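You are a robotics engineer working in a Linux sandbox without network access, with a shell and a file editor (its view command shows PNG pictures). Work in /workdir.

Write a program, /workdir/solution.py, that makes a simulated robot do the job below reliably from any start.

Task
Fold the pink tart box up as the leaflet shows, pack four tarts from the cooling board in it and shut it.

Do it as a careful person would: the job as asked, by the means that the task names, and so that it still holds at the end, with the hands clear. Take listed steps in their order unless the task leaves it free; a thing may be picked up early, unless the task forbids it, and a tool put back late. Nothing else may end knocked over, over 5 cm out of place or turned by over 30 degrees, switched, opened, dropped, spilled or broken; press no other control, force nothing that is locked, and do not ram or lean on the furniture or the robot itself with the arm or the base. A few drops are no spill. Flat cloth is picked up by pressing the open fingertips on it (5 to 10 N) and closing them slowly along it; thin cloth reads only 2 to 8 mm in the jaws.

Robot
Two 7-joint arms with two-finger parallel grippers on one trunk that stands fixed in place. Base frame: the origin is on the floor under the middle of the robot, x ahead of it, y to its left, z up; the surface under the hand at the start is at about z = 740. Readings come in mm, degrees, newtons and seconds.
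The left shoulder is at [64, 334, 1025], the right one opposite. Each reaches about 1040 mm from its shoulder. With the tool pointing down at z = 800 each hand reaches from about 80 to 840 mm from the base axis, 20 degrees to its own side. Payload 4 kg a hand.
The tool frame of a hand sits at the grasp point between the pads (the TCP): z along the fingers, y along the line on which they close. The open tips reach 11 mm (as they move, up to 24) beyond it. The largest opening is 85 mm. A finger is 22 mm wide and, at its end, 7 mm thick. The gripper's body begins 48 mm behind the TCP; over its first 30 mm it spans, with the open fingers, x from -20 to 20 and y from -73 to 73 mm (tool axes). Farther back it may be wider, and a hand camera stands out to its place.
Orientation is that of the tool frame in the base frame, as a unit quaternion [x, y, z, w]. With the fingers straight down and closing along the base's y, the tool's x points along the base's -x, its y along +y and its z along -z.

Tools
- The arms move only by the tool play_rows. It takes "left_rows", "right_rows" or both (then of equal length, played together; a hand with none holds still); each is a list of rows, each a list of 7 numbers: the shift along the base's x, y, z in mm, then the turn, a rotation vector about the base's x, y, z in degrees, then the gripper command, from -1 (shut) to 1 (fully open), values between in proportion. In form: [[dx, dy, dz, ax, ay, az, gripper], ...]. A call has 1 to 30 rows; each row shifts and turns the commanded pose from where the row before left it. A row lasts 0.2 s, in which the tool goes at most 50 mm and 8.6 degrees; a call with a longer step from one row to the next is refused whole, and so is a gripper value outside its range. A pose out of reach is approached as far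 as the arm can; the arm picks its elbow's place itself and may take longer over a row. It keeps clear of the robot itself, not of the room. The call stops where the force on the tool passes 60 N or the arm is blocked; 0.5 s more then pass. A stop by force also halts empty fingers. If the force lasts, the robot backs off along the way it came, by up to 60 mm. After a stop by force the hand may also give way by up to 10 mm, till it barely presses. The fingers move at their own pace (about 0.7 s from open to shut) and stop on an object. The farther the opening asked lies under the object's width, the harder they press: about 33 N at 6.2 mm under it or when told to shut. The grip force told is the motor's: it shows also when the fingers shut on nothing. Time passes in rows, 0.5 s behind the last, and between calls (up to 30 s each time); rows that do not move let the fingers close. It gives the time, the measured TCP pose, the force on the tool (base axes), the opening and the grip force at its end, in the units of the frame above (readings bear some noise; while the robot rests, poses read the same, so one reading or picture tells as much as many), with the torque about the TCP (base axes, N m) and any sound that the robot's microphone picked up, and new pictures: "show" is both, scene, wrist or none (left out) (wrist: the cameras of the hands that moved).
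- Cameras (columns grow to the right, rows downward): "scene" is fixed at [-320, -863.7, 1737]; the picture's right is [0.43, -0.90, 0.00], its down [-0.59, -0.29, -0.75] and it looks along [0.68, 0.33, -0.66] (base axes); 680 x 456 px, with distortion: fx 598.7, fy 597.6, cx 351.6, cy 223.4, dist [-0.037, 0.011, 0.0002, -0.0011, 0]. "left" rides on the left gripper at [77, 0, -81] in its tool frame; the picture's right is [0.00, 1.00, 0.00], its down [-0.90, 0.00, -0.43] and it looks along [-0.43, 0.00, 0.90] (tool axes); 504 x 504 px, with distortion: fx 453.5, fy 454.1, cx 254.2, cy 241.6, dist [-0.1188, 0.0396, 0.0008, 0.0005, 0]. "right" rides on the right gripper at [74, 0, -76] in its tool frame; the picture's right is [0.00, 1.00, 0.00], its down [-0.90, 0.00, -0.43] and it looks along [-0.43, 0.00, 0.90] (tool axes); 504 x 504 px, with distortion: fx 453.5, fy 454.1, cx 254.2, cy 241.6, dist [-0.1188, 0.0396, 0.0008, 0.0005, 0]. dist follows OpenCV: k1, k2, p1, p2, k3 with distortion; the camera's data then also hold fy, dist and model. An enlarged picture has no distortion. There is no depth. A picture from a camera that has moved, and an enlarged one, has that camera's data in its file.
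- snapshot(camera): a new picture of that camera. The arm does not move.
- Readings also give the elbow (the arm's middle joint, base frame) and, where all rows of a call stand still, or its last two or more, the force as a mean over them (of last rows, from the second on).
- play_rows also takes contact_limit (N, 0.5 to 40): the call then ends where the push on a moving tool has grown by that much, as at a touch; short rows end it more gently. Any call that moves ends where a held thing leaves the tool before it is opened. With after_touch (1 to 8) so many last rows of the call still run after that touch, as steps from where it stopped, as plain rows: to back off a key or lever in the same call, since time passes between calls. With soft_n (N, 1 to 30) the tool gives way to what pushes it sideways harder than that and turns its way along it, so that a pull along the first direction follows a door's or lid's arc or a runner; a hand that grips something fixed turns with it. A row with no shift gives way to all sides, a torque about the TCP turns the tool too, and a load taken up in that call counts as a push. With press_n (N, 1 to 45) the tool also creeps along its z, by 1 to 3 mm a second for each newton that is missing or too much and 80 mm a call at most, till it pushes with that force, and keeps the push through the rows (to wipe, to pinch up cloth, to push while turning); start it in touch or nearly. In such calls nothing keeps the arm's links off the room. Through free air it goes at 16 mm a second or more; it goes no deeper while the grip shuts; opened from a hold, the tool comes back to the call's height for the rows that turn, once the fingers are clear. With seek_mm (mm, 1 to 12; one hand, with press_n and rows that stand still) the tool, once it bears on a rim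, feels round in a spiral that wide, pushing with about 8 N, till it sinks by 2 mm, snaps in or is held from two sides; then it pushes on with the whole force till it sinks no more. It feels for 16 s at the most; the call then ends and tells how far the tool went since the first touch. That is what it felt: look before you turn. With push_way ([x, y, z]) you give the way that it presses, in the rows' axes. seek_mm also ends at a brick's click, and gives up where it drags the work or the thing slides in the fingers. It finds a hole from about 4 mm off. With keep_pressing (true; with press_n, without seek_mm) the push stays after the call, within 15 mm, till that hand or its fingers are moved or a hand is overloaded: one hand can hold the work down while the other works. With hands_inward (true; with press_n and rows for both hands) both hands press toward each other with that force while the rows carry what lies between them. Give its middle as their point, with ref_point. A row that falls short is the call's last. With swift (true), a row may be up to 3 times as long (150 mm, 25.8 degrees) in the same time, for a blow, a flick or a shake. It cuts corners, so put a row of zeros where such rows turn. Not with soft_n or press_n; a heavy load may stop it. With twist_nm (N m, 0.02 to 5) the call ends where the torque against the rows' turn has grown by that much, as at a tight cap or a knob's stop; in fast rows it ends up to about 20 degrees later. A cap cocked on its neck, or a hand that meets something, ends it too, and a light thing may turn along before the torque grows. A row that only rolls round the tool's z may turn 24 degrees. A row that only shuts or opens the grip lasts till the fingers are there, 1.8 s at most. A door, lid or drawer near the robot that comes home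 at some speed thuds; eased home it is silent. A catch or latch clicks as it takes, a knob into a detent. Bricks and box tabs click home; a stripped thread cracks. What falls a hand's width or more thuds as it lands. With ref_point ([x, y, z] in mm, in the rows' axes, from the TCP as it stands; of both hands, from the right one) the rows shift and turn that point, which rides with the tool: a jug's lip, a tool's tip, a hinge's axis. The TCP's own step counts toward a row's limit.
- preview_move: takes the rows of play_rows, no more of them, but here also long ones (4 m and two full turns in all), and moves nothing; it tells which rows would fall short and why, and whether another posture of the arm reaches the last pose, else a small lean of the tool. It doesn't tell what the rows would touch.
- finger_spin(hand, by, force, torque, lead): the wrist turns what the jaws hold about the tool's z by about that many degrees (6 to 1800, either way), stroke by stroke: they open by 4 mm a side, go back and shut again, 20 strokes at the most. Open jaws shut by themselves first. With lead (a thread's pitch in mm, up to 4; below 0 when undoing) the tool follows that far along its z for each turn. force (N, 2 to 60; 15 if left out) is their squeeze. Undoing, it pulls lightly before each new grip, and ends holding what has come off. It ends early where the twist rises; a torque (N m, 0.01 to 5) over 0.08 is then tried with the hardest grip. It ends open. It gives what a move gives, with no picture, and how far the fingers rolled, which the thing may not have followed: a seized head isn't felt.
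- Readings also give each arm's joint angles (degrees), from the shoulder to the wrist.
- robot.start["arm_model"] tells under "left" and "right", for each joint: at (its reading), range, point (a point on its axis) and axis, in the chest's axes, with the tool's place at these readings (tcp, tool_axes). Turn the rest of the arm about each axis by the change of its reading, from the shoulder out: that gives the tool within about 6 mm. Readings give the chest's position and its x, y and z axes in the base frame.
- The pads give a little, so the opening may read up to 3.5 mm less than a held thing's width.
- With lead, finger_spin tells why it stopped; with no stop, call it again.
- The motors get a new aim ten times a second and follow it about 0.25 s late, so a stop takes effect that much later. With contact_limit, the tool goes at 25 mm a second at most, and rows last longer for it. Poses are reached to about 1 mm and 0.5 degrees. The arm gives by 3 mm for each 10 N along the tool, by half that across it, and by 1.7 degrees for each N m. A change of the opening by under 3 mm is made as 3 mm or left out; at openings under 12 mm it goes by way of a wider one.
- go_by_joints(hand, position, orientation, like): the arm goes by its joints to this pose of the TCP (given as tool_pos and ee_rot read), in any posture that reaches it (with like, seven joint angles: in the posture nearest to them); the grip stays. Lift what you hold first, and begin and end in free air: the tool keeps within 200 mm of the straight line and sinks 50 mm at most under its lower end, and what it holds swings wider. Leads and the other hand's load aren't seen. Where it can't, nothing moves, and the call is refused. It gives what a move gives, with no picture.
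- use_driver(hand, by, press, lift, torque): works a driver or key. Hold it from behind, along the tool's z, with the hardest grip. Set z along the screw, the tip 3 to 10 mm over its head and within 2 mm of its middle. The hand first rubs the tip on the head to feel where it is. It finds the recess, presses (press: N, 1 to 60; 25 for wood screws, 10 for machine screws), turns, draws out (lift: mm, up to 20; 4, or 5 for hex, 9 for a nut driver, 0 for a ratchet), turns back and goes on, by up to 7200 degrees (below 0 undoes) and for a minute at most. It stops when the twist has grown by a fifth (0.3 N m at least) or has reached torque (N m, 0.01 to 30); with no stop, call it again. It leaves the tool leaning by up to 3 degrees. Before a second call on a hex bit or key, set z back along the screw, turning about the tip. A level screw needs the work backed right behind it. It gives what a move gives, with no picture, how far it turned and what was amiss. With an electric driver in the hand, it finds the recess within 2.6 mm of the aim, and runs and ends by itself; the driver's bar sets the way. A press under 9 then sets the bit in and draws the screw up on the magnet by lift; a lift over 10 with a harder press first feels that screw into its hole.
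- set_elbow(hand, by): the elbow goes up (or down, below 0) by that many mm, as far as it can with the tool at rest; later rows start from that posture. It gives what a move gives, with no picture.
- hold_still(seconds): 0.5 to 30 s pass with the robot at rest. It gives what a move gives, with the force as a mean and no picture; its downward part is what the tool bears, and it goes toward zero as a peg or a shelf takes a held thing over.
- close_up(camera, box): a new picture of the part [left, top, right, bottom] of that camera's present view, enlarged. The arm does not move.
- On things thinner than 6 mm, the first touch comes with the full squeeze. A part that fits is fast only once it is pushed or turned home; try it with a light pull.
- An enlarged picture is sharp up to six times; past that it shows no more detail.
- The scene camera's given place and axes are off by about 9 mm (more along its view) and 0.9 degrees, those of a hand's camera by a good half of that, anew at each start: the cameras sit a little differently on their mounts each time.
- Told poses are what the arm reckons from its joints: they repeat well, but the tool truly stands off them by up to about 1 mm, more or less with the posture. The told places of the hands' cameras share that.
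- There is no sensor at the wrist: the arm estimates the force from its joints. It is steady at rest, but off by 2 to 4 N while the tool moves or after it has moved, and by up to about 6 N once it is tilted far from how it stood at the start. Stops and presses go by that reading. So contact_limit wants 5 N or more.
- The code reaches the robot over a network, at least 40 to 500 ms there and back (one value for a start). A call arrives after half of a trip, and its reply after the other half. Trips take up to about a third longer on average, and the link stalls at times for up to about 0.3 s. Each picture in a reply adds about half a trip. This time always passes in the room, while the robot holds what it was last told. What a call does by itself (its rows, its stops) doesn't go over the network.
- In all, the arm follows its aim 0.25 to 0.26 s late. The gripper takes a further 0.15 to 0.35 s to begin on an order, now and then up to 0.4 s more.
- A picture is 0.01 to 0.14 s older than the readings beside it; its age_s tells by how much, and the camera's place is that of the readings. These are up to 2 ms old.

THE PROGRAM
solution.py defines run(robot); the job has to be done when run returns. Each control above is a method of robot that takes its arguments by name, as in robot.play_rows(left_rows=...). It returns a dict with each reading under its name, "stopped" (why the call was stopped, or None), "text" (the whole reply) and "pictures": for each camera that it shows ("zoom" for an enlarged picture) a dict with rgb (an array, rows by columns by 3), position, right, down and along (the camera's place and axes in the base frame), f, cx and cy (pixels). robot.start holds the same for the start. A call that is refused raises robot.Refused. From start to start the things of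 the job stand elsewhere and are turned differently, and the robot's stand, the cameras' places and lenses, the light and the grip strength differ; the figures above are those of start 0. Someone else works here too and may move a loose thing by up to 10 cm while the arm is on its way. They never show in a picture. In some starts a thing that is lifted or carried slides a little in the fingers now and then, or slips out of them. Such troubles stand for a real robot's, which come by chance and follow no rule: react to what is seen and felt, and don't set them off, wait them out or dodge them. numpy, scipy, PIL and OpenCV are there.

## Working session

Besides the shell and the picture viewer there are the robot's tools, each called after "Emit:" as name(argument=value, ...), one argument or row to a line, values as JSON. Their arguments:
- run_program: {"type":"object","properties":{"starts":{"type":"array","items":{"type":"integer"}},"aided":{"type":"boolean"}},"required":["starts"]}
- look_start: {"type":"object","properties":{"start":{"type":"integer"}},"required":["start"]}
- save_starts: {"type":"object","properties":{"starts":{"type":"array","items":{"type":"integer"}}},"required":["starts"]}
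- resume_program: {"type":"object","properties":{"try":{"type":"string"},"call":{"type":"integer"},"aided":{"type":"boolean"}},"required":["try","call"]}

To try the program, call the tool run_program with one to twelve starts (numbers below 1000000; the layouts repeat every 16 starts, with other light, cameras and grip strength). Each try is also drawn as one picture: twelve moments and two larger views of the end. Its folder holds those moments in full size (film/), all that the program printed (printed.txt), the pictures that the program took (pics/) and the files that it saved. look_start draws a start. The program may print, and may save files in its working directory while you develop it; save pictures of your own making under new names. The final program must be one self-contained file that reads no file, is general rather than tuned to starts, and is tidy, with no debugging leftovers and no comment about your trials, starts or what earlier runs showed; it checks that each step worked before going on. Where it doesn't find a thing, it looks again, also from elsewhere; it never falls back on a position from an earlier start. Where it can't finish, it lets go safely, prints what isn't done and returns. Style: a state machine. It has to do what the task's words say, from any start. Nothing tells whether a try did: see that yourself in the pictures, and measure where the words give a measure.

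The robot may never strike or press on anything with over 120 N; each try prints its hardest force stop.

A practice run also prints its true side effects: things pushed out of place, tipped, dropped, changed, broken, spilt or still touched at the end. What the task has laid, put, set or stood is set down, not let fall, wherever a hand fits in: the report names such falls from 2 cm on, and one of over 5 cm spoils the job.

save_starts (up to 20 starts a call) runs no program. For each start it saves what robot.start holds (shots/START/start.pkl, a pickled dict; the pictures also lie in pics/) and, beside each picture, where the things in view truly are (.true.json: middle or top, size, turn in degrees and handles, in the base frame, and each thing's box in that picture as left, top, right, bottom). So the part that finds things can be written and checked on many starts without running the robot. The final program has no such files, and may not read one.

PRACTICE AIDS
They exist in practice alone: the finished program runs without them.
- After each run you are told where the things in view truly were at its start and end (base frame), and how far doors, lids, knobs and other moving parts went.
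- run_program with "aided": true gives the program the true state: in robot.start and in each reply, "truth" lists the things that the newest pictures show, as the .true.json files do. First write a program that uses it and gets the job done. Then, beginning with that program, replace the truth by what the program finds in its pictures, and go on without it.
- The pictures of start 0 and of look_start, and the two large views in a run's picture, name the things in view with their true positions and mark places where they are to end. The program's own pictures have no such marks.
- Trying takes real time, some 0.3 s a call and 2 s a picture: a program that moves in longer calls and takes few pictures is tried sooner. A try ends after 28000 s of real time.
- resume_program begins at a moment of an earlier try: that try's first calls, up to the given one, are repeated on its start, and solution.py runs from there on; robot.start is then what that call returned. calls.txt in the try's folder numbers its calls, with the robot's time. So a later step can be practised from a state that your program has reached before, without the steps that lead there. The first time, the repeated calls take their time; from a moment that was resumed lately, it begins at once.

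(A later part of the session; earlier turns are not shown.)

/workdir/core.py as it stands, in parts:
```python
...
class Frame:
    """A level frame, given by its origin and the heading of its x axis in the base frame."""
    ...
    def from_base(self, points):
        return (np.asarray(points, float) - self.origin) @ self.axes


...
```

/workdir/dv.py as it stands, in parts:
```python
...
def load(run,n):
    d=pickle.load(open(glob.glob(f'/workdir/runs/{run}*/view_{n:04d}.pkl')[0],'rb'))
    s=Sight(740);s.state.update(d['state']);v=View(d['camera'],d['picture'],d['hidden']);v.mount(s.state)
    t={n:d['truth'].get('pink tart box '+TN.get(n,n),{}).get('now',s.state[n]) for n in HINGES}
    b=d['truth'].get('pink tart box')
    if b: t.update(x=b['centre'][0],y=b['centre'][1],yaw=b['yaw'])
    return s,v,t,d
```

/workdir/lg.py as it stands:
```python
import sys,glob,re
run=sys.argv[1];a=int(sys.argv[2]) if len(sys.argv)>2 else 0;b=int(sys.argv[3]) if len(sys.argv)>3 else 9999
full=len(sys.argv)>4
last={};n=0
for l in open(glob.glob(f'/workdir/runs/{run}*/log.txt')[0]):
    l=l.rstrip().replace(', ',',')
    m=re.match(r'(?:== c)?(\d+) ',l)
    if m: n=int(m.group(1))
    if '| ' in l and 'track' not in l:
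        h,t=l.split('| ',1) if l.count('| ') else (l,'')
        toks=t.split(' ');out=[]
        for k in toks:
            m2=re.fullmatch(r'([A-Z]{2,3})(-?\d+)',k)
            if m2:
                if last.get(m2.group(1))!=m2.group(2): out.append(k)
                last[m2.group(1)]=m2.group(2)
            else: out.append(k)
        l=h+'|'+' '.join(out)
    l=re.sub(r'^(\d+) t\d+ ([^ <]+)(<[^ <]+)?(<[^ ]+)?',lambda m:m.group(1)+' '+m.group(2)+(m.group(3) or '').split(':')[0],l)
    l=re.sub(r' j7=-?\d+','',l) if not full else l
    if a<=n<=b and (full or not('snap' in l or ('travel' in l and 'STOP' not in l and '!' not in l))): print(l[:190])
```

```bash
cd /workdir && ls runs | tail -8; ls runs/049_start0 | head -30; cat runs/049_start0/printed.txt; python lg.py 049_start0 0 130
```

```text
048_start0
048_start1
048_start2
048_start9
049_start0
049_start2
049_start7
049_start9
calls.txt
film
film.png
log.txt
pics
printed.txt
scan_0019.pkl
scan_0027.pkl
scan_0033.pkl
scan_0039.pkl
scan_0045.pkl
scan_0051.pkl
scan_0057.pkl
scan_0063.pkl
scan_0069.pkl
scan_0075.pkl
scan_0081.pkl
scan_0087.pkl
scan_0093.pkl
scan_0099.pkl
scan_0105.pkl
scan_0111.pkl
scan_0123.pkl
scan_0129.pkl
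scan_0135.pkl
scan_0141.pkl
scan_0147.pkl
scan_0153.pkl
scan_0159.pkl
scan_0165.pkl
c115 place_box: the box could not be pushed to the edge
While letting go: the right arm stopped: stopped in row 3 (right hand): the force on the tool passed its limit at 65 N (the readings are from after the stop) (hand on the other arm); the commanded pose is now the measured one
c217 place_box: the box could not be pushed to the edge
While letting go: the right arm stopped: stopped in row 3 (right hand): the force on the tool passed its limit at 60 N (the readings are from after the stop) (hand on the other arm); the commanded pose is now the measured one
c319 place_box: the box could not be pushed to the edge
While letting go: the right arm stopped: stopped in row 3 (right hand): the force on the tool passed its limit at 60 N (the readings are from after the stop) (hand on the other arm); the commanded pose is now the measured one
c496 fold_left_side: the left side does not stay folded
c502 fold_left_side: the box has left its place at the edge
c635 fold_back_wall: the left arm stopped: out of reach
While letting go: the left arm stopped: out of reach
c641 fold_back_wall: the left arm stopped: out of reach
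While letting go: the left arm stopped: out of reach
c643 fold_back_wall: the left arm stopped: out of reach
While letting go: the left arm stopped: out of reach
c645 fold_back_wall: the left arm stopped: out of reach
While letting go: the left arm stopped: out of reach
Not done
end c646 t1120 real 658s err[-0.1, 0.5, 0.7] 0.4  | FW89 WT82 IW97 LS90 LBE92 LFE90 RS90 RBE92 RFE90
== c0 t0 find_box err[563.0,-427.0,0.0] 131.0   |
== c2 t5 survey err[19.9,26.5,0.0] -1.0   |
6 survey:1263 R30 tip[20.3,55.5,2.2] F[0.3,2.8,0.2] w0.0 |box[-0.1,-1.5] -1.0  STOP stopped in row 19 (right hand): the force on the tool changed by as much as was
7 probe:1029<survey R1 tip[20.6,55.2,10.5] F[0.3,1.4,-0.2] w0.0 |box[-0.1,-1.5] -1.0
8 probe:1031<survey R3 tip[19.6,55.1,2.4] F[1.9,2.4,6.9] w0.0 |box[-0.1,-1.5] -1.0
9 rise:725<survey R3 tip[20.1,54.9,92.8] F[-1.3,1.3,-1.4] w0.0 |box[-0.1,-1.5] -1.0
== c17 t33 place_box err[0.2,-0.1,0.7] -0.1  edge 158,140 |
   track True 0.83 0.2s err[0.2,0.0,0.7] -0.1  | est
21 probe:1029<touch_table R2 tip[-141.7,20.3,12.5] F[-0.5,2.4,1.7] w0.0 |box[0.2,0.0] -0.1
22 probe:1031<touch_table R3 tip[-142.8,20.3,2.7] F[2.8,1.1,5.3] w0.0 |box[0.2,0.0] -0.1
23 place_box:1288 R1 tip[-142.7,20.4,2.8] F[1.4,1.0,2.0] w0.0 |box[0.2,0.0] -0.1
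24 place_box:1289 R18 tip[-9.6,20.3,3.0] F[-0.1,1.0,1.6] w0.0 |box[125.3,15.8] 9.9
25 place_box:1290 R3 tip[-19.3,20.3,73.1] F[0.7,1.4,-0.4] w0.0 |box[125.3,15.8] 9.9
   track True 0.83 0.2s err[0.1,-0.3,0.7] 0.3  | est
29 place_box:1288 R2 tip[143.5,-88.6,1.0] F[-0.1,1.2,-0.2] w0.0 |box[0.1,-0.3] 0.3
30 place_box:1289 R7 tip[105.0,-105.9,1.7] F[0.9,2.3,-0.1] w0.0 |box[0.1,-0.3] 0.3 RFE-2
31 place_box:1290 R3 tip[114.4,-102.0,71.3] F[-0.4,0.2,-2.8] w0.0 |box[0.1,-0.3] 0.3
   track True 0.88 0.2s err[0.4,-0.2,0.7] 0.3  | est
35 place_box:1288 R2 tip[143.5,-88.8,1.0] F[-0.5,2.7,-0.4] w0.0 |box[0.4,-0.2] 0.3
36 place_box:1289 R7 tip[105.4,-105.9,1.3] F[-0.2,-0.2,-0.7] w0.0 |box[0.4,-0.2] 0.3
37 place_box:1290 R3 tip[114.0,-102.0,71.2] F[-0.6,2.1,-0.8] w0.0 |box[0.4,-0.2] 0.3
   track True 0.85 0.1s err[0.2,-0.4,0.7] 0.3  | est
41 place_box:1288 R2 tip[143.0,-88.4,1.2] F[1.1,0.7,-0.6] w0.0 |box[0.2,-0.4] 0.3
42 place_box:1289 R7 tip[104.6,-106.6,1.1] F[-0.8,2.6,0.9] w0.0 |box[0.2,-0.4] 0.3
43 place_box:1290 R3 tip[114.1,-102.4,71.2] F[0.8,1.9,-0.7] w0.0 |box[0.2,-0.4] 0.3
   track True 0.86 0.2s err[0.3,-0.5,0.7] 0.3  | est
47 place_box:1288 R2 tip[142.9,-88.5,1.4] F[-0.4,1.5,-0.5] w0.0 |box[0.3,-0.5] 0.3
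48 place_box:1289 R7 tip[104.2,-106.1,0.9] F[0.1,0.6,-0.3] w0.0 |box[-0.3,0.2] -0.7
49 place_box:1290 R3 tip[114.5,-101.6,71.0] F[-0.5,1.2,1.3] w0.0 |box[-0.3,0.2] -0.7
   track True 0.86 0.2s err[0.3,0.3,0.7] -0.5  | est
53 place_box:1288 R2 tip[142.9,-88.9,0.6] F[-0.4,2.0,-0.2] w0.0 |box[0.3,0.3] -0.5
54 place_box:1289 R7 tip[104.6,-105.8,1.0] F[-0.1,3.1,-0.2] w0.0 |box[0.3,0.3] -0.5
55 place_box:1290 R3 tip[113.4,-102.0,71.4] F[1.4,1.3,0.5] w0.0 |box[0.3,0.3] -0.5
   track True 0.86 0.2s err[-0.1,0.2,0.7] -0.5  | est
59 place_box:1288 R2 tip[143.7,-88.1,0.7] F[0.9,2.2,1.3] w0.0 |box[-0.1,0.2] -0.5
60 place_box:1289 R7 tip[105.2,-105.7,0.4] F[0.4,0.2,0.7] w0.0 |box[-0.1,0.2] -0.5
61 place_box:1290 R3 tip[114.6,-101.3,71.0] F[-0.2,1.8,-0.4] w0.0 |box[-0.8,-0.4] -0.5
   track True 0.86 0.2s err[-0.3,-0.2,0.7] -0.5  | est
65 place_box:1288 R2 tip[143.6,-88.4,1.1] F[0.1,-0.7,1.7] w0.0 |box[-0.3,-0.2] -0.5
66 place_box:1289 R6 tip[108.4,-104.5,1.0] F[-0.7,1.1,-0.2] w0.0 |box[-0.3,-0.2] -0.5
67 place_box:1290 R3 tip[117.3,-100.3,71.7] F[1.8,2.1,1.0] w0.0 |box[-0.3,-0.2] -0.5
   track True 0.86 0.1s err[-0.1,-0.4,0.7] -0.4  | est
71 place_box:1288 R2 tip[143.7,-88.7,0.9] F[0.3,0.3,-0.1] w0.0 |box[-0.1,-0.4] -0.4
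72 place_box:1289 R6 tip[107.8,-104.8,1.2] F[0.3,1.7,0.8] w0.0 |box[-0.1,-0.4] -0.4
73 place_box:1290 R3 tip[116.9,-100.6,71.3] F[-0.4,-0.0,0.2] w0.0 |box[-0.1,-0.4] -0.4
   track True 0.86 0.2s err[0.1,-0.2,0.7] -0.3  | est
77 place_box:1288 R2 tip[142.7,-88.4,0.9] F[0.7,0.9,0.5] w0.0 |box[0.1,-0.2] -0.3
78 place_box:1289 R6 tip[107.2,-103.9,0.9] F[-0.2,-0.2,1.5] w0.0 |box[0.1,-0.2] -0.3
79 place_box:1290 R3 tip[116.8,-99.5,71.2] F[0.5,0.9,-1.4] w0.0 |box[0.1,-0.2] -0.3
   track True 0.86 0.2s err[0.4,-0.4,0.7] -0.3  | est
83 place_box:1288 R2 tip[143.7,-88.5,1.3] F[0.1,1.3,-0.3] w0.0 |box[0.4,-0.4] -0.3
84 place_box:1289 R6 tip[108.3,-105.2,1.4] F[-0.1,2.1,-0.5] w0.0 |box[0.4,-0.4] -0.3
85 place_box:1290 R3 tip[117.1,-100.6,71.7] F[-0.7,1.1,-0.2] w0.0 |box[0.4,-0.4] -0.3
   track True 0.87 0.2s err[0.2,-0.4,0.7] -0.3  | est
89 place_box:1288 R2 tip[143.4,-87.6,1.1] F[0.3,0.5,0.3] w0.0 |box[0.2,-0.4] -0.3
90 place_box:1289 R6 tip[107.6,-104.8,0.4] F[-0.1,1.4,0.9] w0.0 |box[0.2,-0.4] -0.3
91 place_box:1290 R3 tip[117.7,-99.9,71.8] F[-0.4,2.2,-0.5] w0.0 |box[0.2,-0.4] -0.3
   track True 0.86 0.2s err[0.5,-0.4,0.7] -0.3  | est
95 place_box:1288 R2 tip[142.7,-88.7,0.8] F[-0.5,-0.3,0.8] w0.0 |box[0.5,-0.4] -0.3
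96 place_box:1289 R6 tip[107.7,-105.0,0.9] F[1.1,0.0,2.5] w0.0 |box[0.5,-0.4] -0.3
97 place_box:1290 R3 tip[117.0,-100.6,71.3] F[0.3,1.4,1.9] w0.0 |box[0.5,-0.4] -0.3
   track True 0.86 0.2s err[0.8,-0.6,0.7] -0.2  | est
101 place_box:1288 R2 tip[142.6,-88.6,2.1] F[2.2,1.9,1.4] w0.0 |box[0.8,-0.6] -0.2
102 place_box:1289 R6 tip[107.8,-104.9,1.8] F[0.5,-1.0,2.2] w0.0 |box[0.8,-0.6] -0.2
103 place_box:1290 R3 tip[116.3,-101.3,72.0] F[-0.1,0.9,0.7] w0.0 |box[0.8,-0.6] -0.2
   track True 0.87 0.2s err[0.4,-0.5,0.7] -0.2  | est
107 place_box:1288 R2 tip[143.1,-88.0,1.3] F[0.2,1.1,0.1] w0.0 |box[0.4,-0.5] -0.2
108 place_box:1289 R6 tip[107.4,-105.3,1.3] F[0.6,1.9,0.1] w0.0 |box[0.4,-0.5] -0.2
109 place_box:1290 R3 tip[117.0,-100.6,71.5] F[0.8,1.2,0.1] w0.0 |box[0.4,-0.5] -0.2
   track True 0.86 0.2s err[0.6,-0.6,0.7] -0.2  | est
113 place_box:1288 R2 tip[143.0,-87.8,0.9] F[0.3,-0.0,-2.2] w0.0 |box[0.6,-0.6] -0.2
114 place_box:1289 R6 tip[107.7,-104.9,1.3] F[1.0,1.6,1.5] w0.0 |box[0.6,-0.6] -0.2
115 place_box:1290 R3 tip[117.2,-100.6,71.6] F[1.0,1.0,1.3] w0.0 |box[0.6,-0.6] -0.2
FAILURE place_box the box could not be pushed to the edge
117 withdraw:1579<recover R4 tip[139.6,-86.4,128.0] F[-0.5,1.6,-8.2] w0.0 |box[15.4,1.6] 5.1
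118 rise:725<withdraw R2 tip[136.8,-81.9,157.2] F[-9.4,0.2,-47.3] w0.0 |box[15.4,1.6] 5.1
119 travel:713<park R8 tip[110.7,-50.5,175.1] F[-6.4,-1.1,2.9] w0.5 |box[15.4,1.6] 5.1 STOP stopped in row 3 (right hand): the force on the tool passed its limit at 65 N (t
== c119 t209 find_box err[15.4,1.6,0.7] 5.1  edge 40,39 |
== c121 t212 place_box err[23.5,24.9,0.7] 0.0  edge 34,57 |
   track True 0.79 1.4s err[0.6,-0.4,0.7] -0.2  | est
125 place_box:1288 R2 tip[143.6,-88.4,1.3] F[0.5,0.4,0.6] w0.0 |box[0.6,-0.4] -0.2
126 place_box:1289 R6 tip[108.0,-105.0,1.2] F[1.2,0.7,1.4] w0.0 |box[-0.8,-0.2] -0.2
127 place_box:1290 R3 tip[117.2,-101.0,71.8] F[-1.3,1.3,-0.3] w0.0 |box[-0.8,-0.2] -0.2
   track True 0.87 0.1s err[-0.3,-0.3,0.7] 0.1  | est
```

View /workdir/v/top.png

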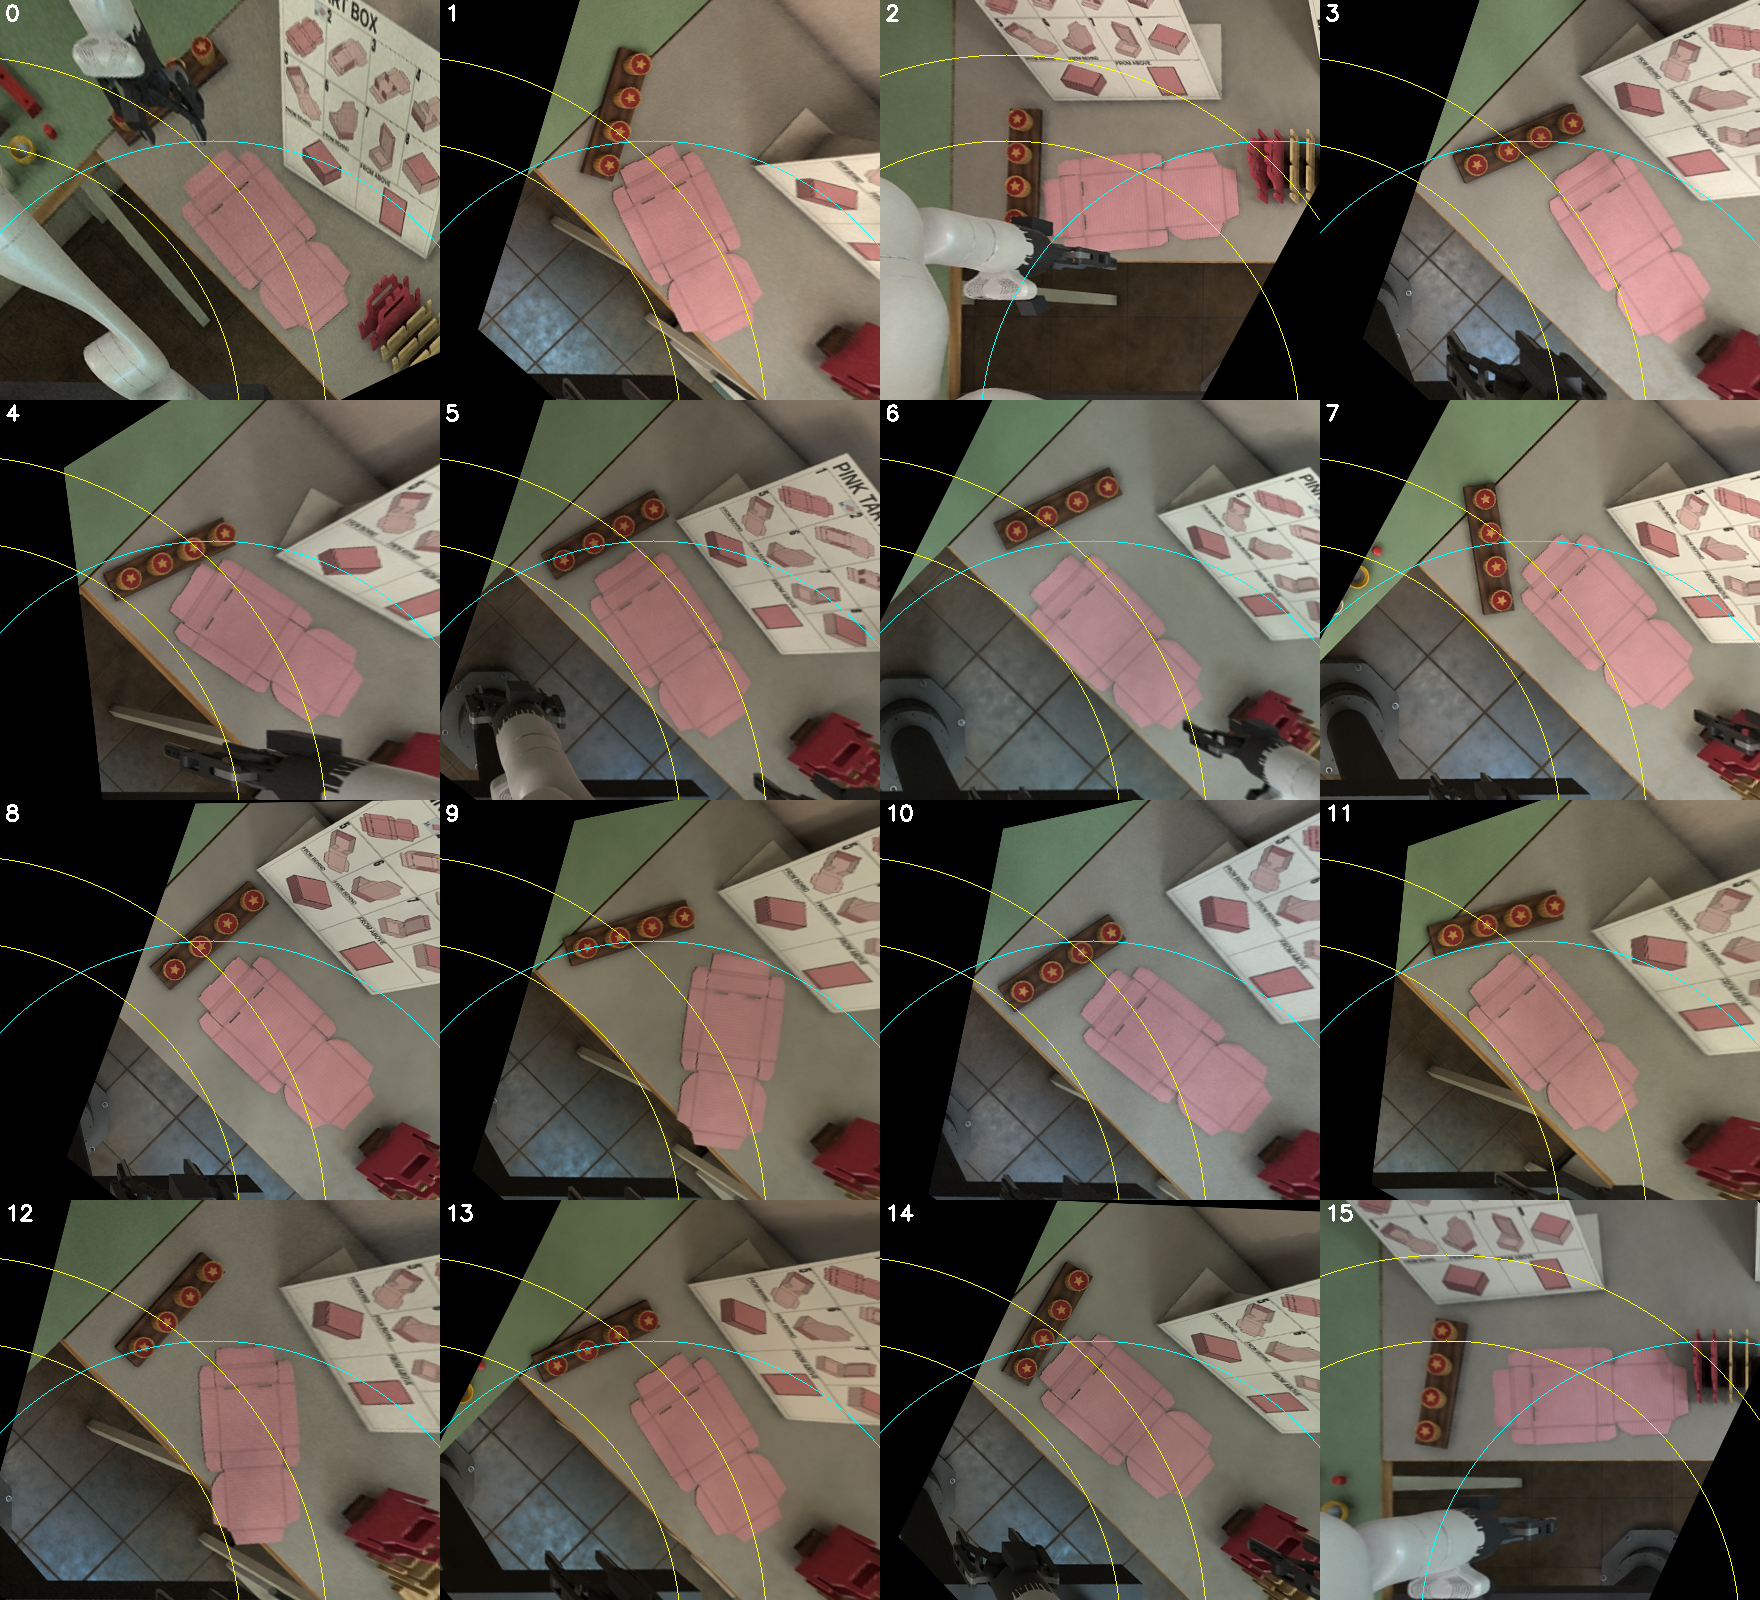

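```bash
cd /workdir && python lg.py 049_start0 320 420 | grep -v "place_box:12\(88\|90\)" | tail -45;  python lg.py 049_start0 615 650 full
```

```text
322 rise:725<withdraw R2 tip[137.0,-83.3,158.0] F[-9.5,1.3,-46.8] w0.0 |box[6.5,-0.0] 2.0
323 travel:713<park R8 tip[109.9,-45.6,176.8] F[1.4,0.6,-1.7] w0.0 |box[6.5,-0.0] 2.0 STOP stopped in row 3 (right hand): the force on the tool passed its limit at 60 N (t
== c323 t543 find_box err[6.5,-0.0,0.7] 2.0  edge 41,40 |
== c325 t546 place_box err[20.2,23.7,0.7] 1.0  edge 52,56 |
   track True 0.84 0.6s err[0.1,-0.5,0.7] -0.3  | est
330 place_box:1289 R4 tip[121.5,-98.9,0.8] F[0.3,1.1,-0.2] w0.0 |box[0.1,-0.5] -0.3
   track True 0.83 0.2s err[0.2,-0.6,0.7] -0.3  | est
336 place_box:1289 R4 tip[121.1,-98.5,1.2] F[1.9,0.6,-0.6] w0.0 |box[0.2,-0.6] -0.3
   track True 0.86 0.2s err[0.0,-0.4,0.7] -0.3  | est
342 place_box:1289 R4 tip[121.2,-98.4,0.4] F[-0.1,0.5,-0.7] w0.0 |box[0.0,-0.4] -0.3
   track True 0.86 0.2s err[-0.1,-0.2,0.7] -0.2  | est
348 place_box:1289 R4 tip[121.3,-99.2,1.1] F[-0.4,1.2,0.9] w0.0 |box[-0.1,-0.2] -0.2
   track True 0.85 0.1s err[0.2,-0.6,0.7] -0.3  | est
354 place_box:1289 R4 tip[121.6,-99.4,1.2] F[-0.7,2.2,-0.1] w0.0 |box[0.2,-0.6] -0.3
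   track True 0.85 0.2s err[0.3,-0.4,0.7] -0.1  | est
360 place_box:1289 R4 tip[124.7,-98.2,1.3] F[1.4,1.3,0.5] w0.0 |box[-1.8,0.4] -0.1
   track True 0.83 0.1s err[-0.1,0.1,0.7] 0.3  | est
366 place_box:1289 R4 tip[124.2,-97.7,1.1] F[1.5,2.4,0.1] w0.0 |box[-0.1,0.1] 0.3
   track True 0.83 0.2s err[-0.2,-0.0,0.7] 0.3  | est
372 place_box:1289 R4 tip[124.3,-97.3,1.6] F[0.2,0.8,0.2] w0.0 |box[-0.2,-0.0] 0.3
   track True 0.83 0.2s err[-0.1,0.1,0.7] 0.3  | est
378 place_box:1289 R4 tip[123.1,-97.8,0.7] F[-0.2,1.1,-0.4] w0.0 |box[-1.5,0.1] -0.7
   track True 0.83 0.2s err[-0.1,-0.1,0.7] -0.3  | est
== c381 t636 calibrate err[-0.1,-0.1,0.7] -0.3  edge 35,40 |
== c393 t656 fold_right_side err[-0.1,0.3,0.7] -0.4  edge 35,41 |
   track True 0.88 0.1s err[-0.2,0.2,0.7] -0.4  | est
397 press_down:1065<hold R2 tip[-25.1,20.1,5.7] F[-0.2,1.9,0.7] w0.0 |box[-0.2,0.2] -0.4
398 press_down:1069<hold R6 tip[-25.6,19.8,2.4] F[4.9,5.8,27.9] w0.0 |box[-0.2,0.2] -0.4
399 press_down:1071<hold R3 tip[-25.6,19.8,2.4] F[1.4,4.3,28.4] w0.0 |box[-0.2,0.2] -0.4
   track True 0.80 0.2s err[-0.0,0.3,0.7] -0.4  | est
403 lift_from_below:1116<fold L3 tip[145.8,-9.8,-24.2] F[-0.2,-0.6,0.1] w0.0 |box[-0.0,0.3] -0.4
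404 lift_from_below:1116<fold L1 tip[116.2,-9.8,-24.0] F[0.2,-0.4,-1.7] w0.0 |box[-0.0,0.3] -0.4
405 overfold:1082<lift_from_below L22 tip[40.4,-9.5,31.9] F[12.9,-3.1,8.8] w0.0 |box[-0.8,-0.4] -0.4 RS143 RBE-17 RFE-17
406 overfold:1085<lift_from_below L3 tip[36.6,-9.7,28.9] F[14.9,-3.8,9.7] w0.0 |box[-2.2,-0.3] -0.4 RS148 RBE-33 RFE-33
407 overfold:1085<lift_from_below L3 tip[33.3,-9.2,27.5] F[9.4,-2.5,6.5] w0.0 |box[-2.2,-0.3] -0.4 RS153 RBE-52 RFE-52
408 overfold:1085<lift_from_below L3 tip[32.7,-9.1,27.4] F[6.9,-2.2,5.0] w0.0 |box[-2.2,-0.3] -0.4 RS154 RBE-55 RFE-55
409 overfold:1085<lift_from_below L3 tip[33.2,-8.9,28.2] F[4.5,-2.6,2.8] w0.0 |box[-2.2,-0.3] -0.4 RS152 RBE-53 RFE-53
410 wait:628<overfold L0 tip[33.1,-9.0,28.1] F[4.5,-2.6,2.7] w0.0 R0 tip[-28.4,19.5,2.6] F[-1.8,3.7,28.0] w0.0 |box[-2.9,-1.0] -0.4 RBE-52
411 overfold:1088<lift_from_below L6 tip[113.8,-9.1,79.7] F[-1.5,-2.1,-2.8] w0.0 |box[-2.9,-1.0] -0.4 RS89 RBE-27 RFE-27
412 rise:725<look L2 tip[114.0,-9.4,114.0] F[-1.2,-1.3,-2.3] w0.0 |box[-2.9,-1.0] -0.4
   track True 0.87 1.3s err[-0.2,-0.3,0.7] -0.0  | est RS90 RFE-26 RBE-27
== c414 t695 fold_left_side err[-0.2,-0.3,0.7] -0.0  edge 38,42 |
415 rise:725<park R4 tip[-20.4,22.2,91.8] F[0.1,-1.1,-0.4] w0.0 |box[0.5,0.4] -0.0
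   track True 0.87 0.2s err[0.2,0.1,0.7] -0.1  | est
420 press_down:1065<hold L2 tip[-3.1,43.0,12.5] F[-1.4,-1.2,1.0] w0.0 |box[0.2,0.1] -0.1
615 travel:713<roll_front L2 tip[-9.2,-77.6,83.4] F[0.4,0.4,-0.5] w0.0 j7=-20 |box[-0.1,-0.2] -0.5 WT76 IW103
616 roll_front:1353 L1 tip[-10.8,-78.5,52.7] F[-0.8,-0.9,1.0] w0.0 j7=-21 |box[-0.1,-0.2] -0.5 FW89 WT81 IW98 !heard: click,click
617 roll_front:1354 L10 tip[-10.5,-77.6,50.8] F[5.3,-1.2,13.9] w0.0 j7=-21 |box[-0.1,-0.2] -0.5 FW91 WT82 IW97
618 rise:725<roll_front L2 tip[-9.0,-78.1,75.3] F[-1.8,-2.1,-1.5] w0.0 j7=-20 |box[-0.1,-0.2] -0.5 FW89
619 rise:725<look L2 tip[-9.6,-78.2,111.1] F[1.0,-2.0,0.0] w0.0 j7=-19 |box[-0.1,-0.2] -0.5
620 travel:713<look L5 tip[124.3,-40.1,193.5] F[1.0,-0.7,1.5] w84.8 j7=-42 |box[-0.1,-0.2] -0.5
621 look:979<roll_front snap left |box[-0.1,-0.2] -0.5
   track True 0.93 1.1s err[0.0,0.4,0.7] -0.5 WT42/82 | est FW90 WT42 IW96
== c621 t1075 fold_back_wall err[0.0,0.4,0.7] -0.5  edge 45,43 |
622 travel:713<park L3 tip[183.1,-70.4,141.2] F[-1.2,-0.8,-0.4] w84.8 j7=-41 |box[0.0,0.4] -0.5
623 rise:725<look R4 tip[-16.2,33.1,92.1] F[0.5,-0.2,-0.6] w0.0 j7=-40 |box[0.7,1.1] 0.5
624 travel:713<look R4 tip[-65.4,-25.2,212.6] F[1.3,0.6,-0.3] w85.3 j7=-42 |box[0.7,1.1] 0.5
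625 look:979<hold snap right |box[0.7,1.1] 0.5
   track True 0.90 0.2s err[-0.6,-0.0,0.7] 0.4  | est
626 travel:713<hold R4 tip[-19.3,-24.7,92.5] F[-0.0,0.4,0.5] w0.0 j7=-47 |box[-0.6,-0.0] 0.4
627 press_down:1065<hold R2 tip[-20.1,-25.1,5.4] F[1.0,-0.8,-0.1] w0.0 j7=-48 |box[-0.6,-0.0] 0.4
628 press_down:1069<hold R6 tip[-20.3,-25.2,2.3] F[6.0,4.2,27.1] w0.0 j7=-48 |box[-0.6,-0.0] 0.4
629 press_down:1071<hold R3 tip[-20.3,-25.2,2.3] F[3.7,2.4,25.8] w0.0 j7=-48 |box[-0.6,-0.0] 0.4
630 travel:713<look L6 tip[124.0,109.7,194.6] F[-0.3,-0.3,2.2] w84.8 j7=-49 |box[-0.6,-0.0] 0.4
631 look:979<fold_back_wall snap left |box[-0.6,-0.0] 0.4
   track True 0.94 0.2s err[-0.1,0.5,0.7] 0.4  | est
632 travel:713<raise_wall L4 tip[118.3,115.6,73.2] F[-2.0,-1.4,0.5] w0.0 j7=-136 |box[-0.1,0.5] 0.4
633 raise_wall:1190<fold_back_wall L3 tip[107.9,107.7,-27.2] F[-1.6,-0.4,-0.9] w0.0 j7=-146 |box[-0.1,0.5] 0.4
634 raise_wall:1191<fold_back_wall L1 tip[68.7,109.3,-27.2] F[0.6,0.4,-0.7] w0.0 j7=-112 |box[-0.1,0.5] -0.6
635 raise_wall:1193<fold_back_wall L15 tip[68.7,115.0,-18.0] F[0.4,-2.3,-3.1] w0.0 j7=-97 |box[-0.1,0.5] 0.4 BW2 !left hand out of reach,approached as far as the arm can: row 3 (row 3: the a
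FAILURE fold_back_wall the left arm stopped: out of reach
636 withdraw:1579<recover L4 tip[117.5,128.6,14.7] F[0.2,0.6,-1.2] w0.0 j7=-97 |box[-0.1,0.5] 0.4
637 rise:725<withdraw L5 tip[117.3,127.8,74.2] F[0.6,-1.1,-1.3] w0.0 j7=-84 |box[-0.1,0.5] 0.4 !left hand out of reach,approached as far as the arm can: row 3 (row 3: the arm would meet the 
638 withdraw:1579<recover R4 tip[-17.4,-23.3,49.5] F[-1.1,0.5,-0.5] w0.0 j7=-47 |box[-0.1,0.5] 0.4
639 rise:725<withdraw R4 tip[-17.2,-22.8,176.1] F[0.1,0.8,-1.0] w0.0 j7=-45 |box[-0.1,0.5] 0.4
640 travel:713<park R6 tip[-40.3,150.7,245.5] F[0.7,0.0,-0.5] w0.0 j7=-20 |box[-0.1,0.5] 0.4
== c640 t1115 fold_back_wall err[-0.1,0.5,0.7] 0.4  edge 44,42 |
641 rise:725<park L2 tip[117.2,127.7,80.8] F[0.0,-1.0,-0.9] w0.0 j7=-85 |box[-0.1,0.5] 0.4 !left hand out of reach,approached as far as the arm can: row 2 (row 2: the arm would meet the othe
FAILURE fold_back_wall the left arm stopped: out of reach
642 withdraw:1579<recover L4 tip[117.8,128.8,82.3] F[-0.6,-1.1,-0.7] w0.0 j7=-85 |box[-0.1,0.5] 0.4 !left hand out of reach,approached as far as the arm can: row 1 (row 1: the arm would meet
== c642 t1117 fold_back_wall err[-0.1,0.5,0.7] 0.4  edge 44,42 |
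643 rise:725<park L2 tip[117.8,128.7,82.1] F[-0.7,-1.1,-0.7] w0.0 j7=-85 |box[-0.1,0.5] 0.4 !left hand out of reach,approached as far as the arm can: row 1 (row 1: the arm would meet the oth
FAILURE fold_back_wall the left arm stopped: out of reach
644 withdraw:1579<recover L4 tip[117.8,128.7,82.1] F[-0.6,-1.1,-0.7] w0.0 j7=-85 |box[-0.1,0.5] 0.4 !left hand out of reach,approached as far as the arm can: row 1 (row 1: the arm would meet
== c644 t1118 fold_back_wall err[-0.1,0.5,0.7] 0.4  edge 44,42 |
645 rise:725<park L2 tip[117.8,128.7,82.1] F[-0.6,-1.1,-0.7] w0.0 j7=-85 |box[-0.1,0.5] 0.4 !left hand out of reach,approached as far as the arm can: row 1 (row 1: the arm would meet the oth
FAILURE fold_back_wall the left arm stopped: out of reach
646 withdraw:1579<recover L4 tip[117.8,128.7,82.1] F[-0.6,-1.2,-0.7] w0.0 j7=-85 |box[-0.1,0.5] 0.4 !left hand out of reach,approached as far as the arm can: row 1 (row 1: the arm would meet
```

View /workdir/runs/049_start0/film.png

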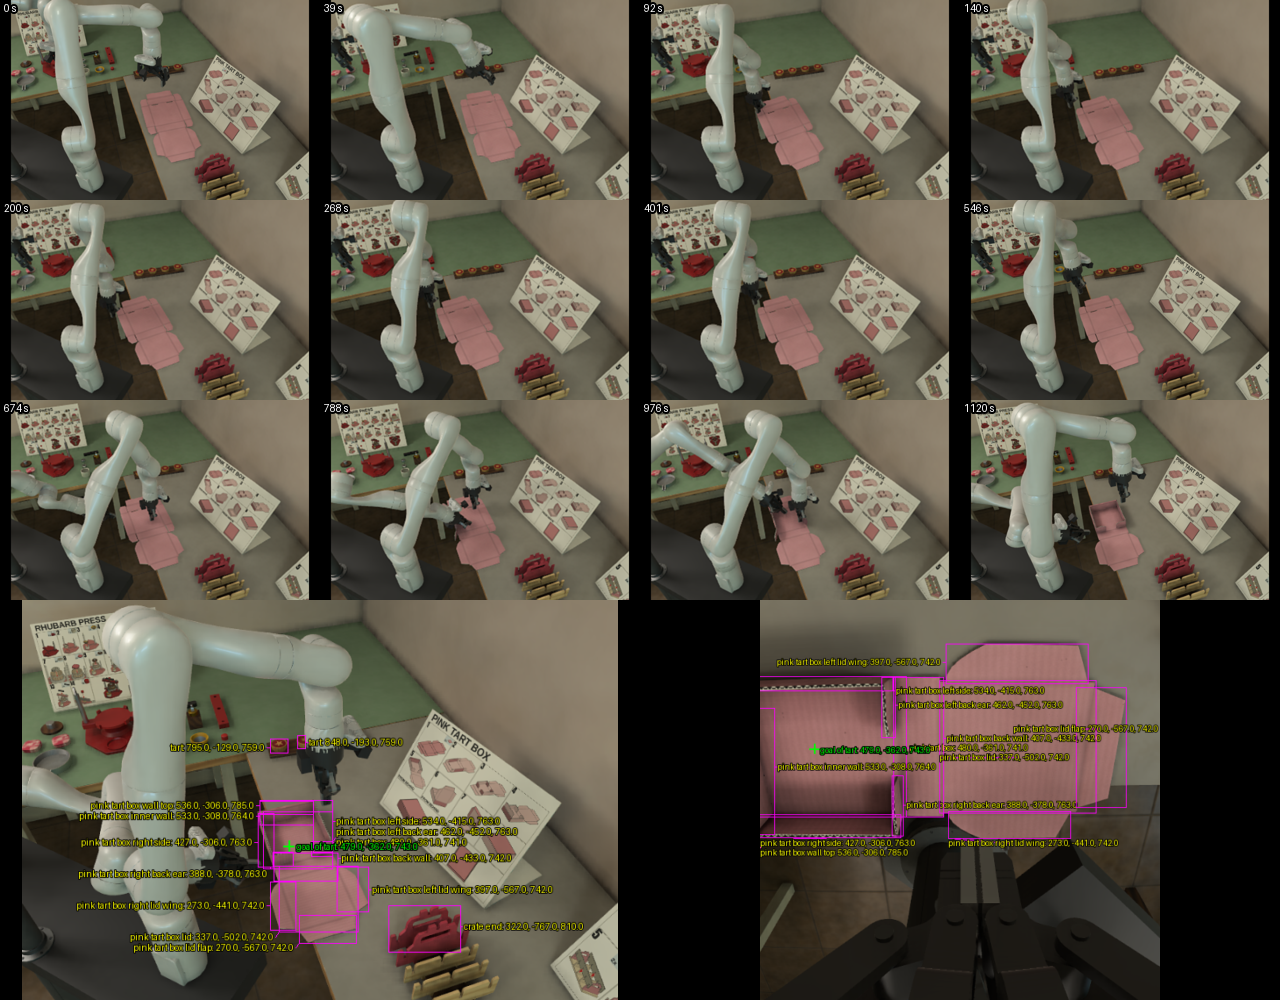

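```bash
cd /workdir && tail -15 runs/049_start0/calls.txt | cut -c1-400; for s in 7 2; do echo ---- $s; cat runs/049_start$s/printed.txt | cut -c1-200; grep -n "out of reach" runs/049_start$s/log.txt | head -5 | cut -c1-330; done; python - <<'E'
import pickle,glob,sys
sys.path.insert(0,'/workdir')
from dv import *
for r in ('049_start0','049_start7','049_start2','049_start9','048_start1','047'):
    fs=sorted(glob.glob(f'runs/{r}*/state_*.pkl'))
    d=pickle.load(open(fs[-1],'rb'))
    st=d['state'];B=Frame((st['x'],st['y'],st['z']),st['yaw'])
    print(r,d['next'],B.origin,round(B.yaw),'Lsh',B.from_base(d['arms']['left']['shoulder']),'Rsh',B.from_base(d['arms']['right']['shoulder']),'Lel',B.from_base(d['readings']['left_elbow']),d['readings']['left_joint angles'])
print(json.dumps(d['readings']['arm_model']['left']))
E
```

```text
632 1096.3 s play_rows
633 1097.7 s play_rows
634 1103.0 s play_rows
635 1105.8 s play_rows
636 1108.5 s play_rows
637 1110.3 s play_rows
638 1111.7 s play_rows
639 1113.0 s play_rows
640 1114.8 s play_rows
641 1115.8 s play_rows
642 1116.6 s play_rows
643 1117.4 s play_rows
644 1118.2 s play_rows
645 1119.0 s play_rows
646 1119.7 s play_rows
---- 7
c205 fold_back_wall: the left arm stopped: out of reach
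While letting go: the left arm stopped: out of reach
c211 fold_back_wall: the left arm stopped: out of reach
While letting go: the left arm stopped: out of reach
c213 fold_back_wall: the left arm stopped: out of reach
While letting go: the left arm stopped: out of reach
c215 fold_back_wall: the left arm stopped: out of reach
While letting go: the left arm stopped: out of reach
Not done
end c216 t428 real 254s err[-1.3, -0.1, 0.5] -0.0  | FW89 WT82 IW97 LS90 LBE91 LFE90 RS90 RBE94 RFE90
234:202 t406 travel:713<raise_wall:1189<fold_back_wall:1369 L4 tip[117.5, 113.7, 92.0] F[-0.5, -2.5, -1.9] w0.0 j7=-118 | box[-1.3, -0.1] -0.0 FW89 WT82 IW97 LS90 LBE91 LFE90 RS90 RBE94 RFE90 !left hand out of reach, approached as far as the arm can: row 3 (row 3: the arm would meet the other
237:205 t413 raise_wall:1191<fold_back_wall:1369 L1 tip[77.8, 108.8, -26.4] F[-0.0, -3.7, -2.7] w0.0 j7=-95 | box[-1.3, -0.1] -0.0 FW89 WT82 IW97 LS90 LBE91 LFE90 RS90 RBE94 RFE90 !left hand out of reach, approached as far as the arm can: row 1 (row 1: the arm would meet the robot
238:FAILURE fold_back_wall the left arm stopped: out of reach
240:207 t415 rise:725<withdraw:1580<recover:1585 L5 tip[126.6, 123.1, 68.0] F[-0.2, -3.0, -2.6] w0.0 j7=-105 | box[-1.3, -0.1] -0.0 FW89 WT82 IW97 LS90 LBE91 LFE90 RS90 RBE94 RFE90 !left hand out of reach, approached as far as the arm can: row 3 (row 3: the arm would meet the other
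245:211 t423 rise:725<park:1012<hold:1048 L2 tip[127.3, 122.6, 67.6] F[-0.1, -2.3, -3.0] w0.0 j7=-105 | box[-1.3, -0.1] -0.0 FW89 WT82 IW97 LS90 LBE91 LFE90 RS90 RBE94 RFE90 !left hand out of reach, approached as far as the arm can: row 1 (row 1: the arm would meet the other
---- 2
c58 fold_right_side: the left arm stopped: out of reach
c75 fold_right_side: the left arm stopped: out of reach
c92 fold_right_side: the left arm stopped: out of reach
c109 fold_right_side: the left arm stopped: out of reach
Not done
end c115 t194 real 107s err[1.6, -0.0, 0.1] -0.5  | 
66:56 t101 travel:713<lift_from_below:1115<fold:1102 L4 tip[150.0, -11.9, 84.7] F[-0.1, -0.7, -0.8] w0.0 j7=-175 | box[0.5, -0.0] -0.5  !left hand out of reach, approached as far as the arm can: row 3 (row 3: joint 3, 7 at its end (1 is 
67:57 t102 travel:713<lift_from_below:1115<fold:1102 L2 tip[151.2, -10.7, 80.8] F[0.8, 1.2, -0.7] w0.0 j7=-176 | box[0.5, -0.0] -0.5  !left hand out of reach, approached as far as the arm can: row 1 (row 1: joint 3, 7 at its end (1 is 
68:58 t103 travel:713<lift_from_below:1115<fold:1102 L2 tip[154.4, -9.0, 74.1] F[-0.2, 0.5, -1.8] w0.0 j7=-175 | box[0.5, -0.0] -0.5  !left hand out of reach, approached as far as the arm can: row 1 (row 1: joint 3, 7 at its end (1 is 
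69:FAILURE fold_right_side the left arm stopped: out of reach
87:73 t130 travel:713<lift_from_below:1115<fold:1102 L4 tip[151.4, -12.2, 83.1] F[-0.5, 0.4, -0.5] w0.0 j7=-175 | box[0.9, -0.5] -0.5  !left hand out of reach, approached as far as the arm can: row 3 (row 3: joint 3, 7 at its end (1 is 
049_start0 fold_back_wall [ 480.34 -360.58  739.35] 135 Lsh [ 786.91 -191.27  285.45] Rsh [311.83 278.76 285.45] Lel [390.23 -99.38 174.55] [59.6, 106.1, -108.0, 81.2, 170.0, 110.9, -85.2]
049_start7 fold_back_wall [ 467.   -369.16  739.47] 134 Lsh [ 786.96 -198.37  285.33] Rsh [306.2  267.86 285.33] Lel [ 372.66 -111.06  276.73] [58.7, 92.1, -85.0, 84.4, 146.0, 105.9, -106.8]
049_start2 fold_right_side [539.93  68.69 739.88] -180 Lsh [ 481.43 -269.18  284.92] Rsh [482.27 399.74 284.92] Lel [505.2  -88.7  666.02] [-86.9, -24.5, -141.8, 136.9, 65.8, 26.1, -135.5]
049_start9 stow_box [ 511.7  -325.63  739.12] 133 Lsh [ 788.47 -121.98  285.58] Rsh [302.16 338.04 285.58] Lel [ 425.06 -212.07  476.88] [33.5, 63.6, -53.8, 73.8, 89.2, 51.5, -61.2]
048_start1 stow_box [ 526.2  -316.84  739.16] 136 Lsh [ 787.93 -140.29  285.54] Rsh [318.64 337.63 285.54] Lel [ 428.85 -191.38  500.94] [36.6, 59.8, -43.4, 73.2, 80.9, 46.0, -61.3]
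047 stow_box [ 486.49 -277.79  739.26] 136 Lsh [ 726.97 -152.55  285.64] Rsh [270.49 336.13 285.64] Lel [ 405.95 -169.91  555.64] [40.6, 50.5, -31.5, 87.1, 79.2, 36.6, -72.4]
{"at": [51.22, 26.14, 3.76, 84.88, -1.76, 69.03, 132.77], "range": [[-175.0, 175.0], [-126.0, 126.0], [-175.0, 175.0], [2.0, 145.0], [-175.0, 175.0], [-117.0, 117.0], [-175.0, 175.0]], "point": [[60.0, 330.0, -128.4], [64.2, 333.4, 0.0], [127.2, 265.1, 188.9], [180.6, 188.6, 377.5], [308.0, 41.5, 302.8], [375.1, -31.2, 264.9], [375.0, -31.3, 97.4]], "axis": [[0.0, 0.0, -1.0], [0.7796, 0.6263, 0.0], [0.276, -0.3435, 0.8977], [0.741, 0.6709, 0.0289], [0.6343, -0.6853, -0.3579], [0.7339, 0.6793, 0.0002], [0.0001, 0.0002, -1.0]], "slides": [false, false, false, false, false, false, false], "tcp": [375.0, -31.3, -44.6], "tool_axes": [[-1.0, -0.0003, -0.0001], [-0.0003, 1.0, 0.0002], [0.0001, 0.0002, -1.0]]}
```

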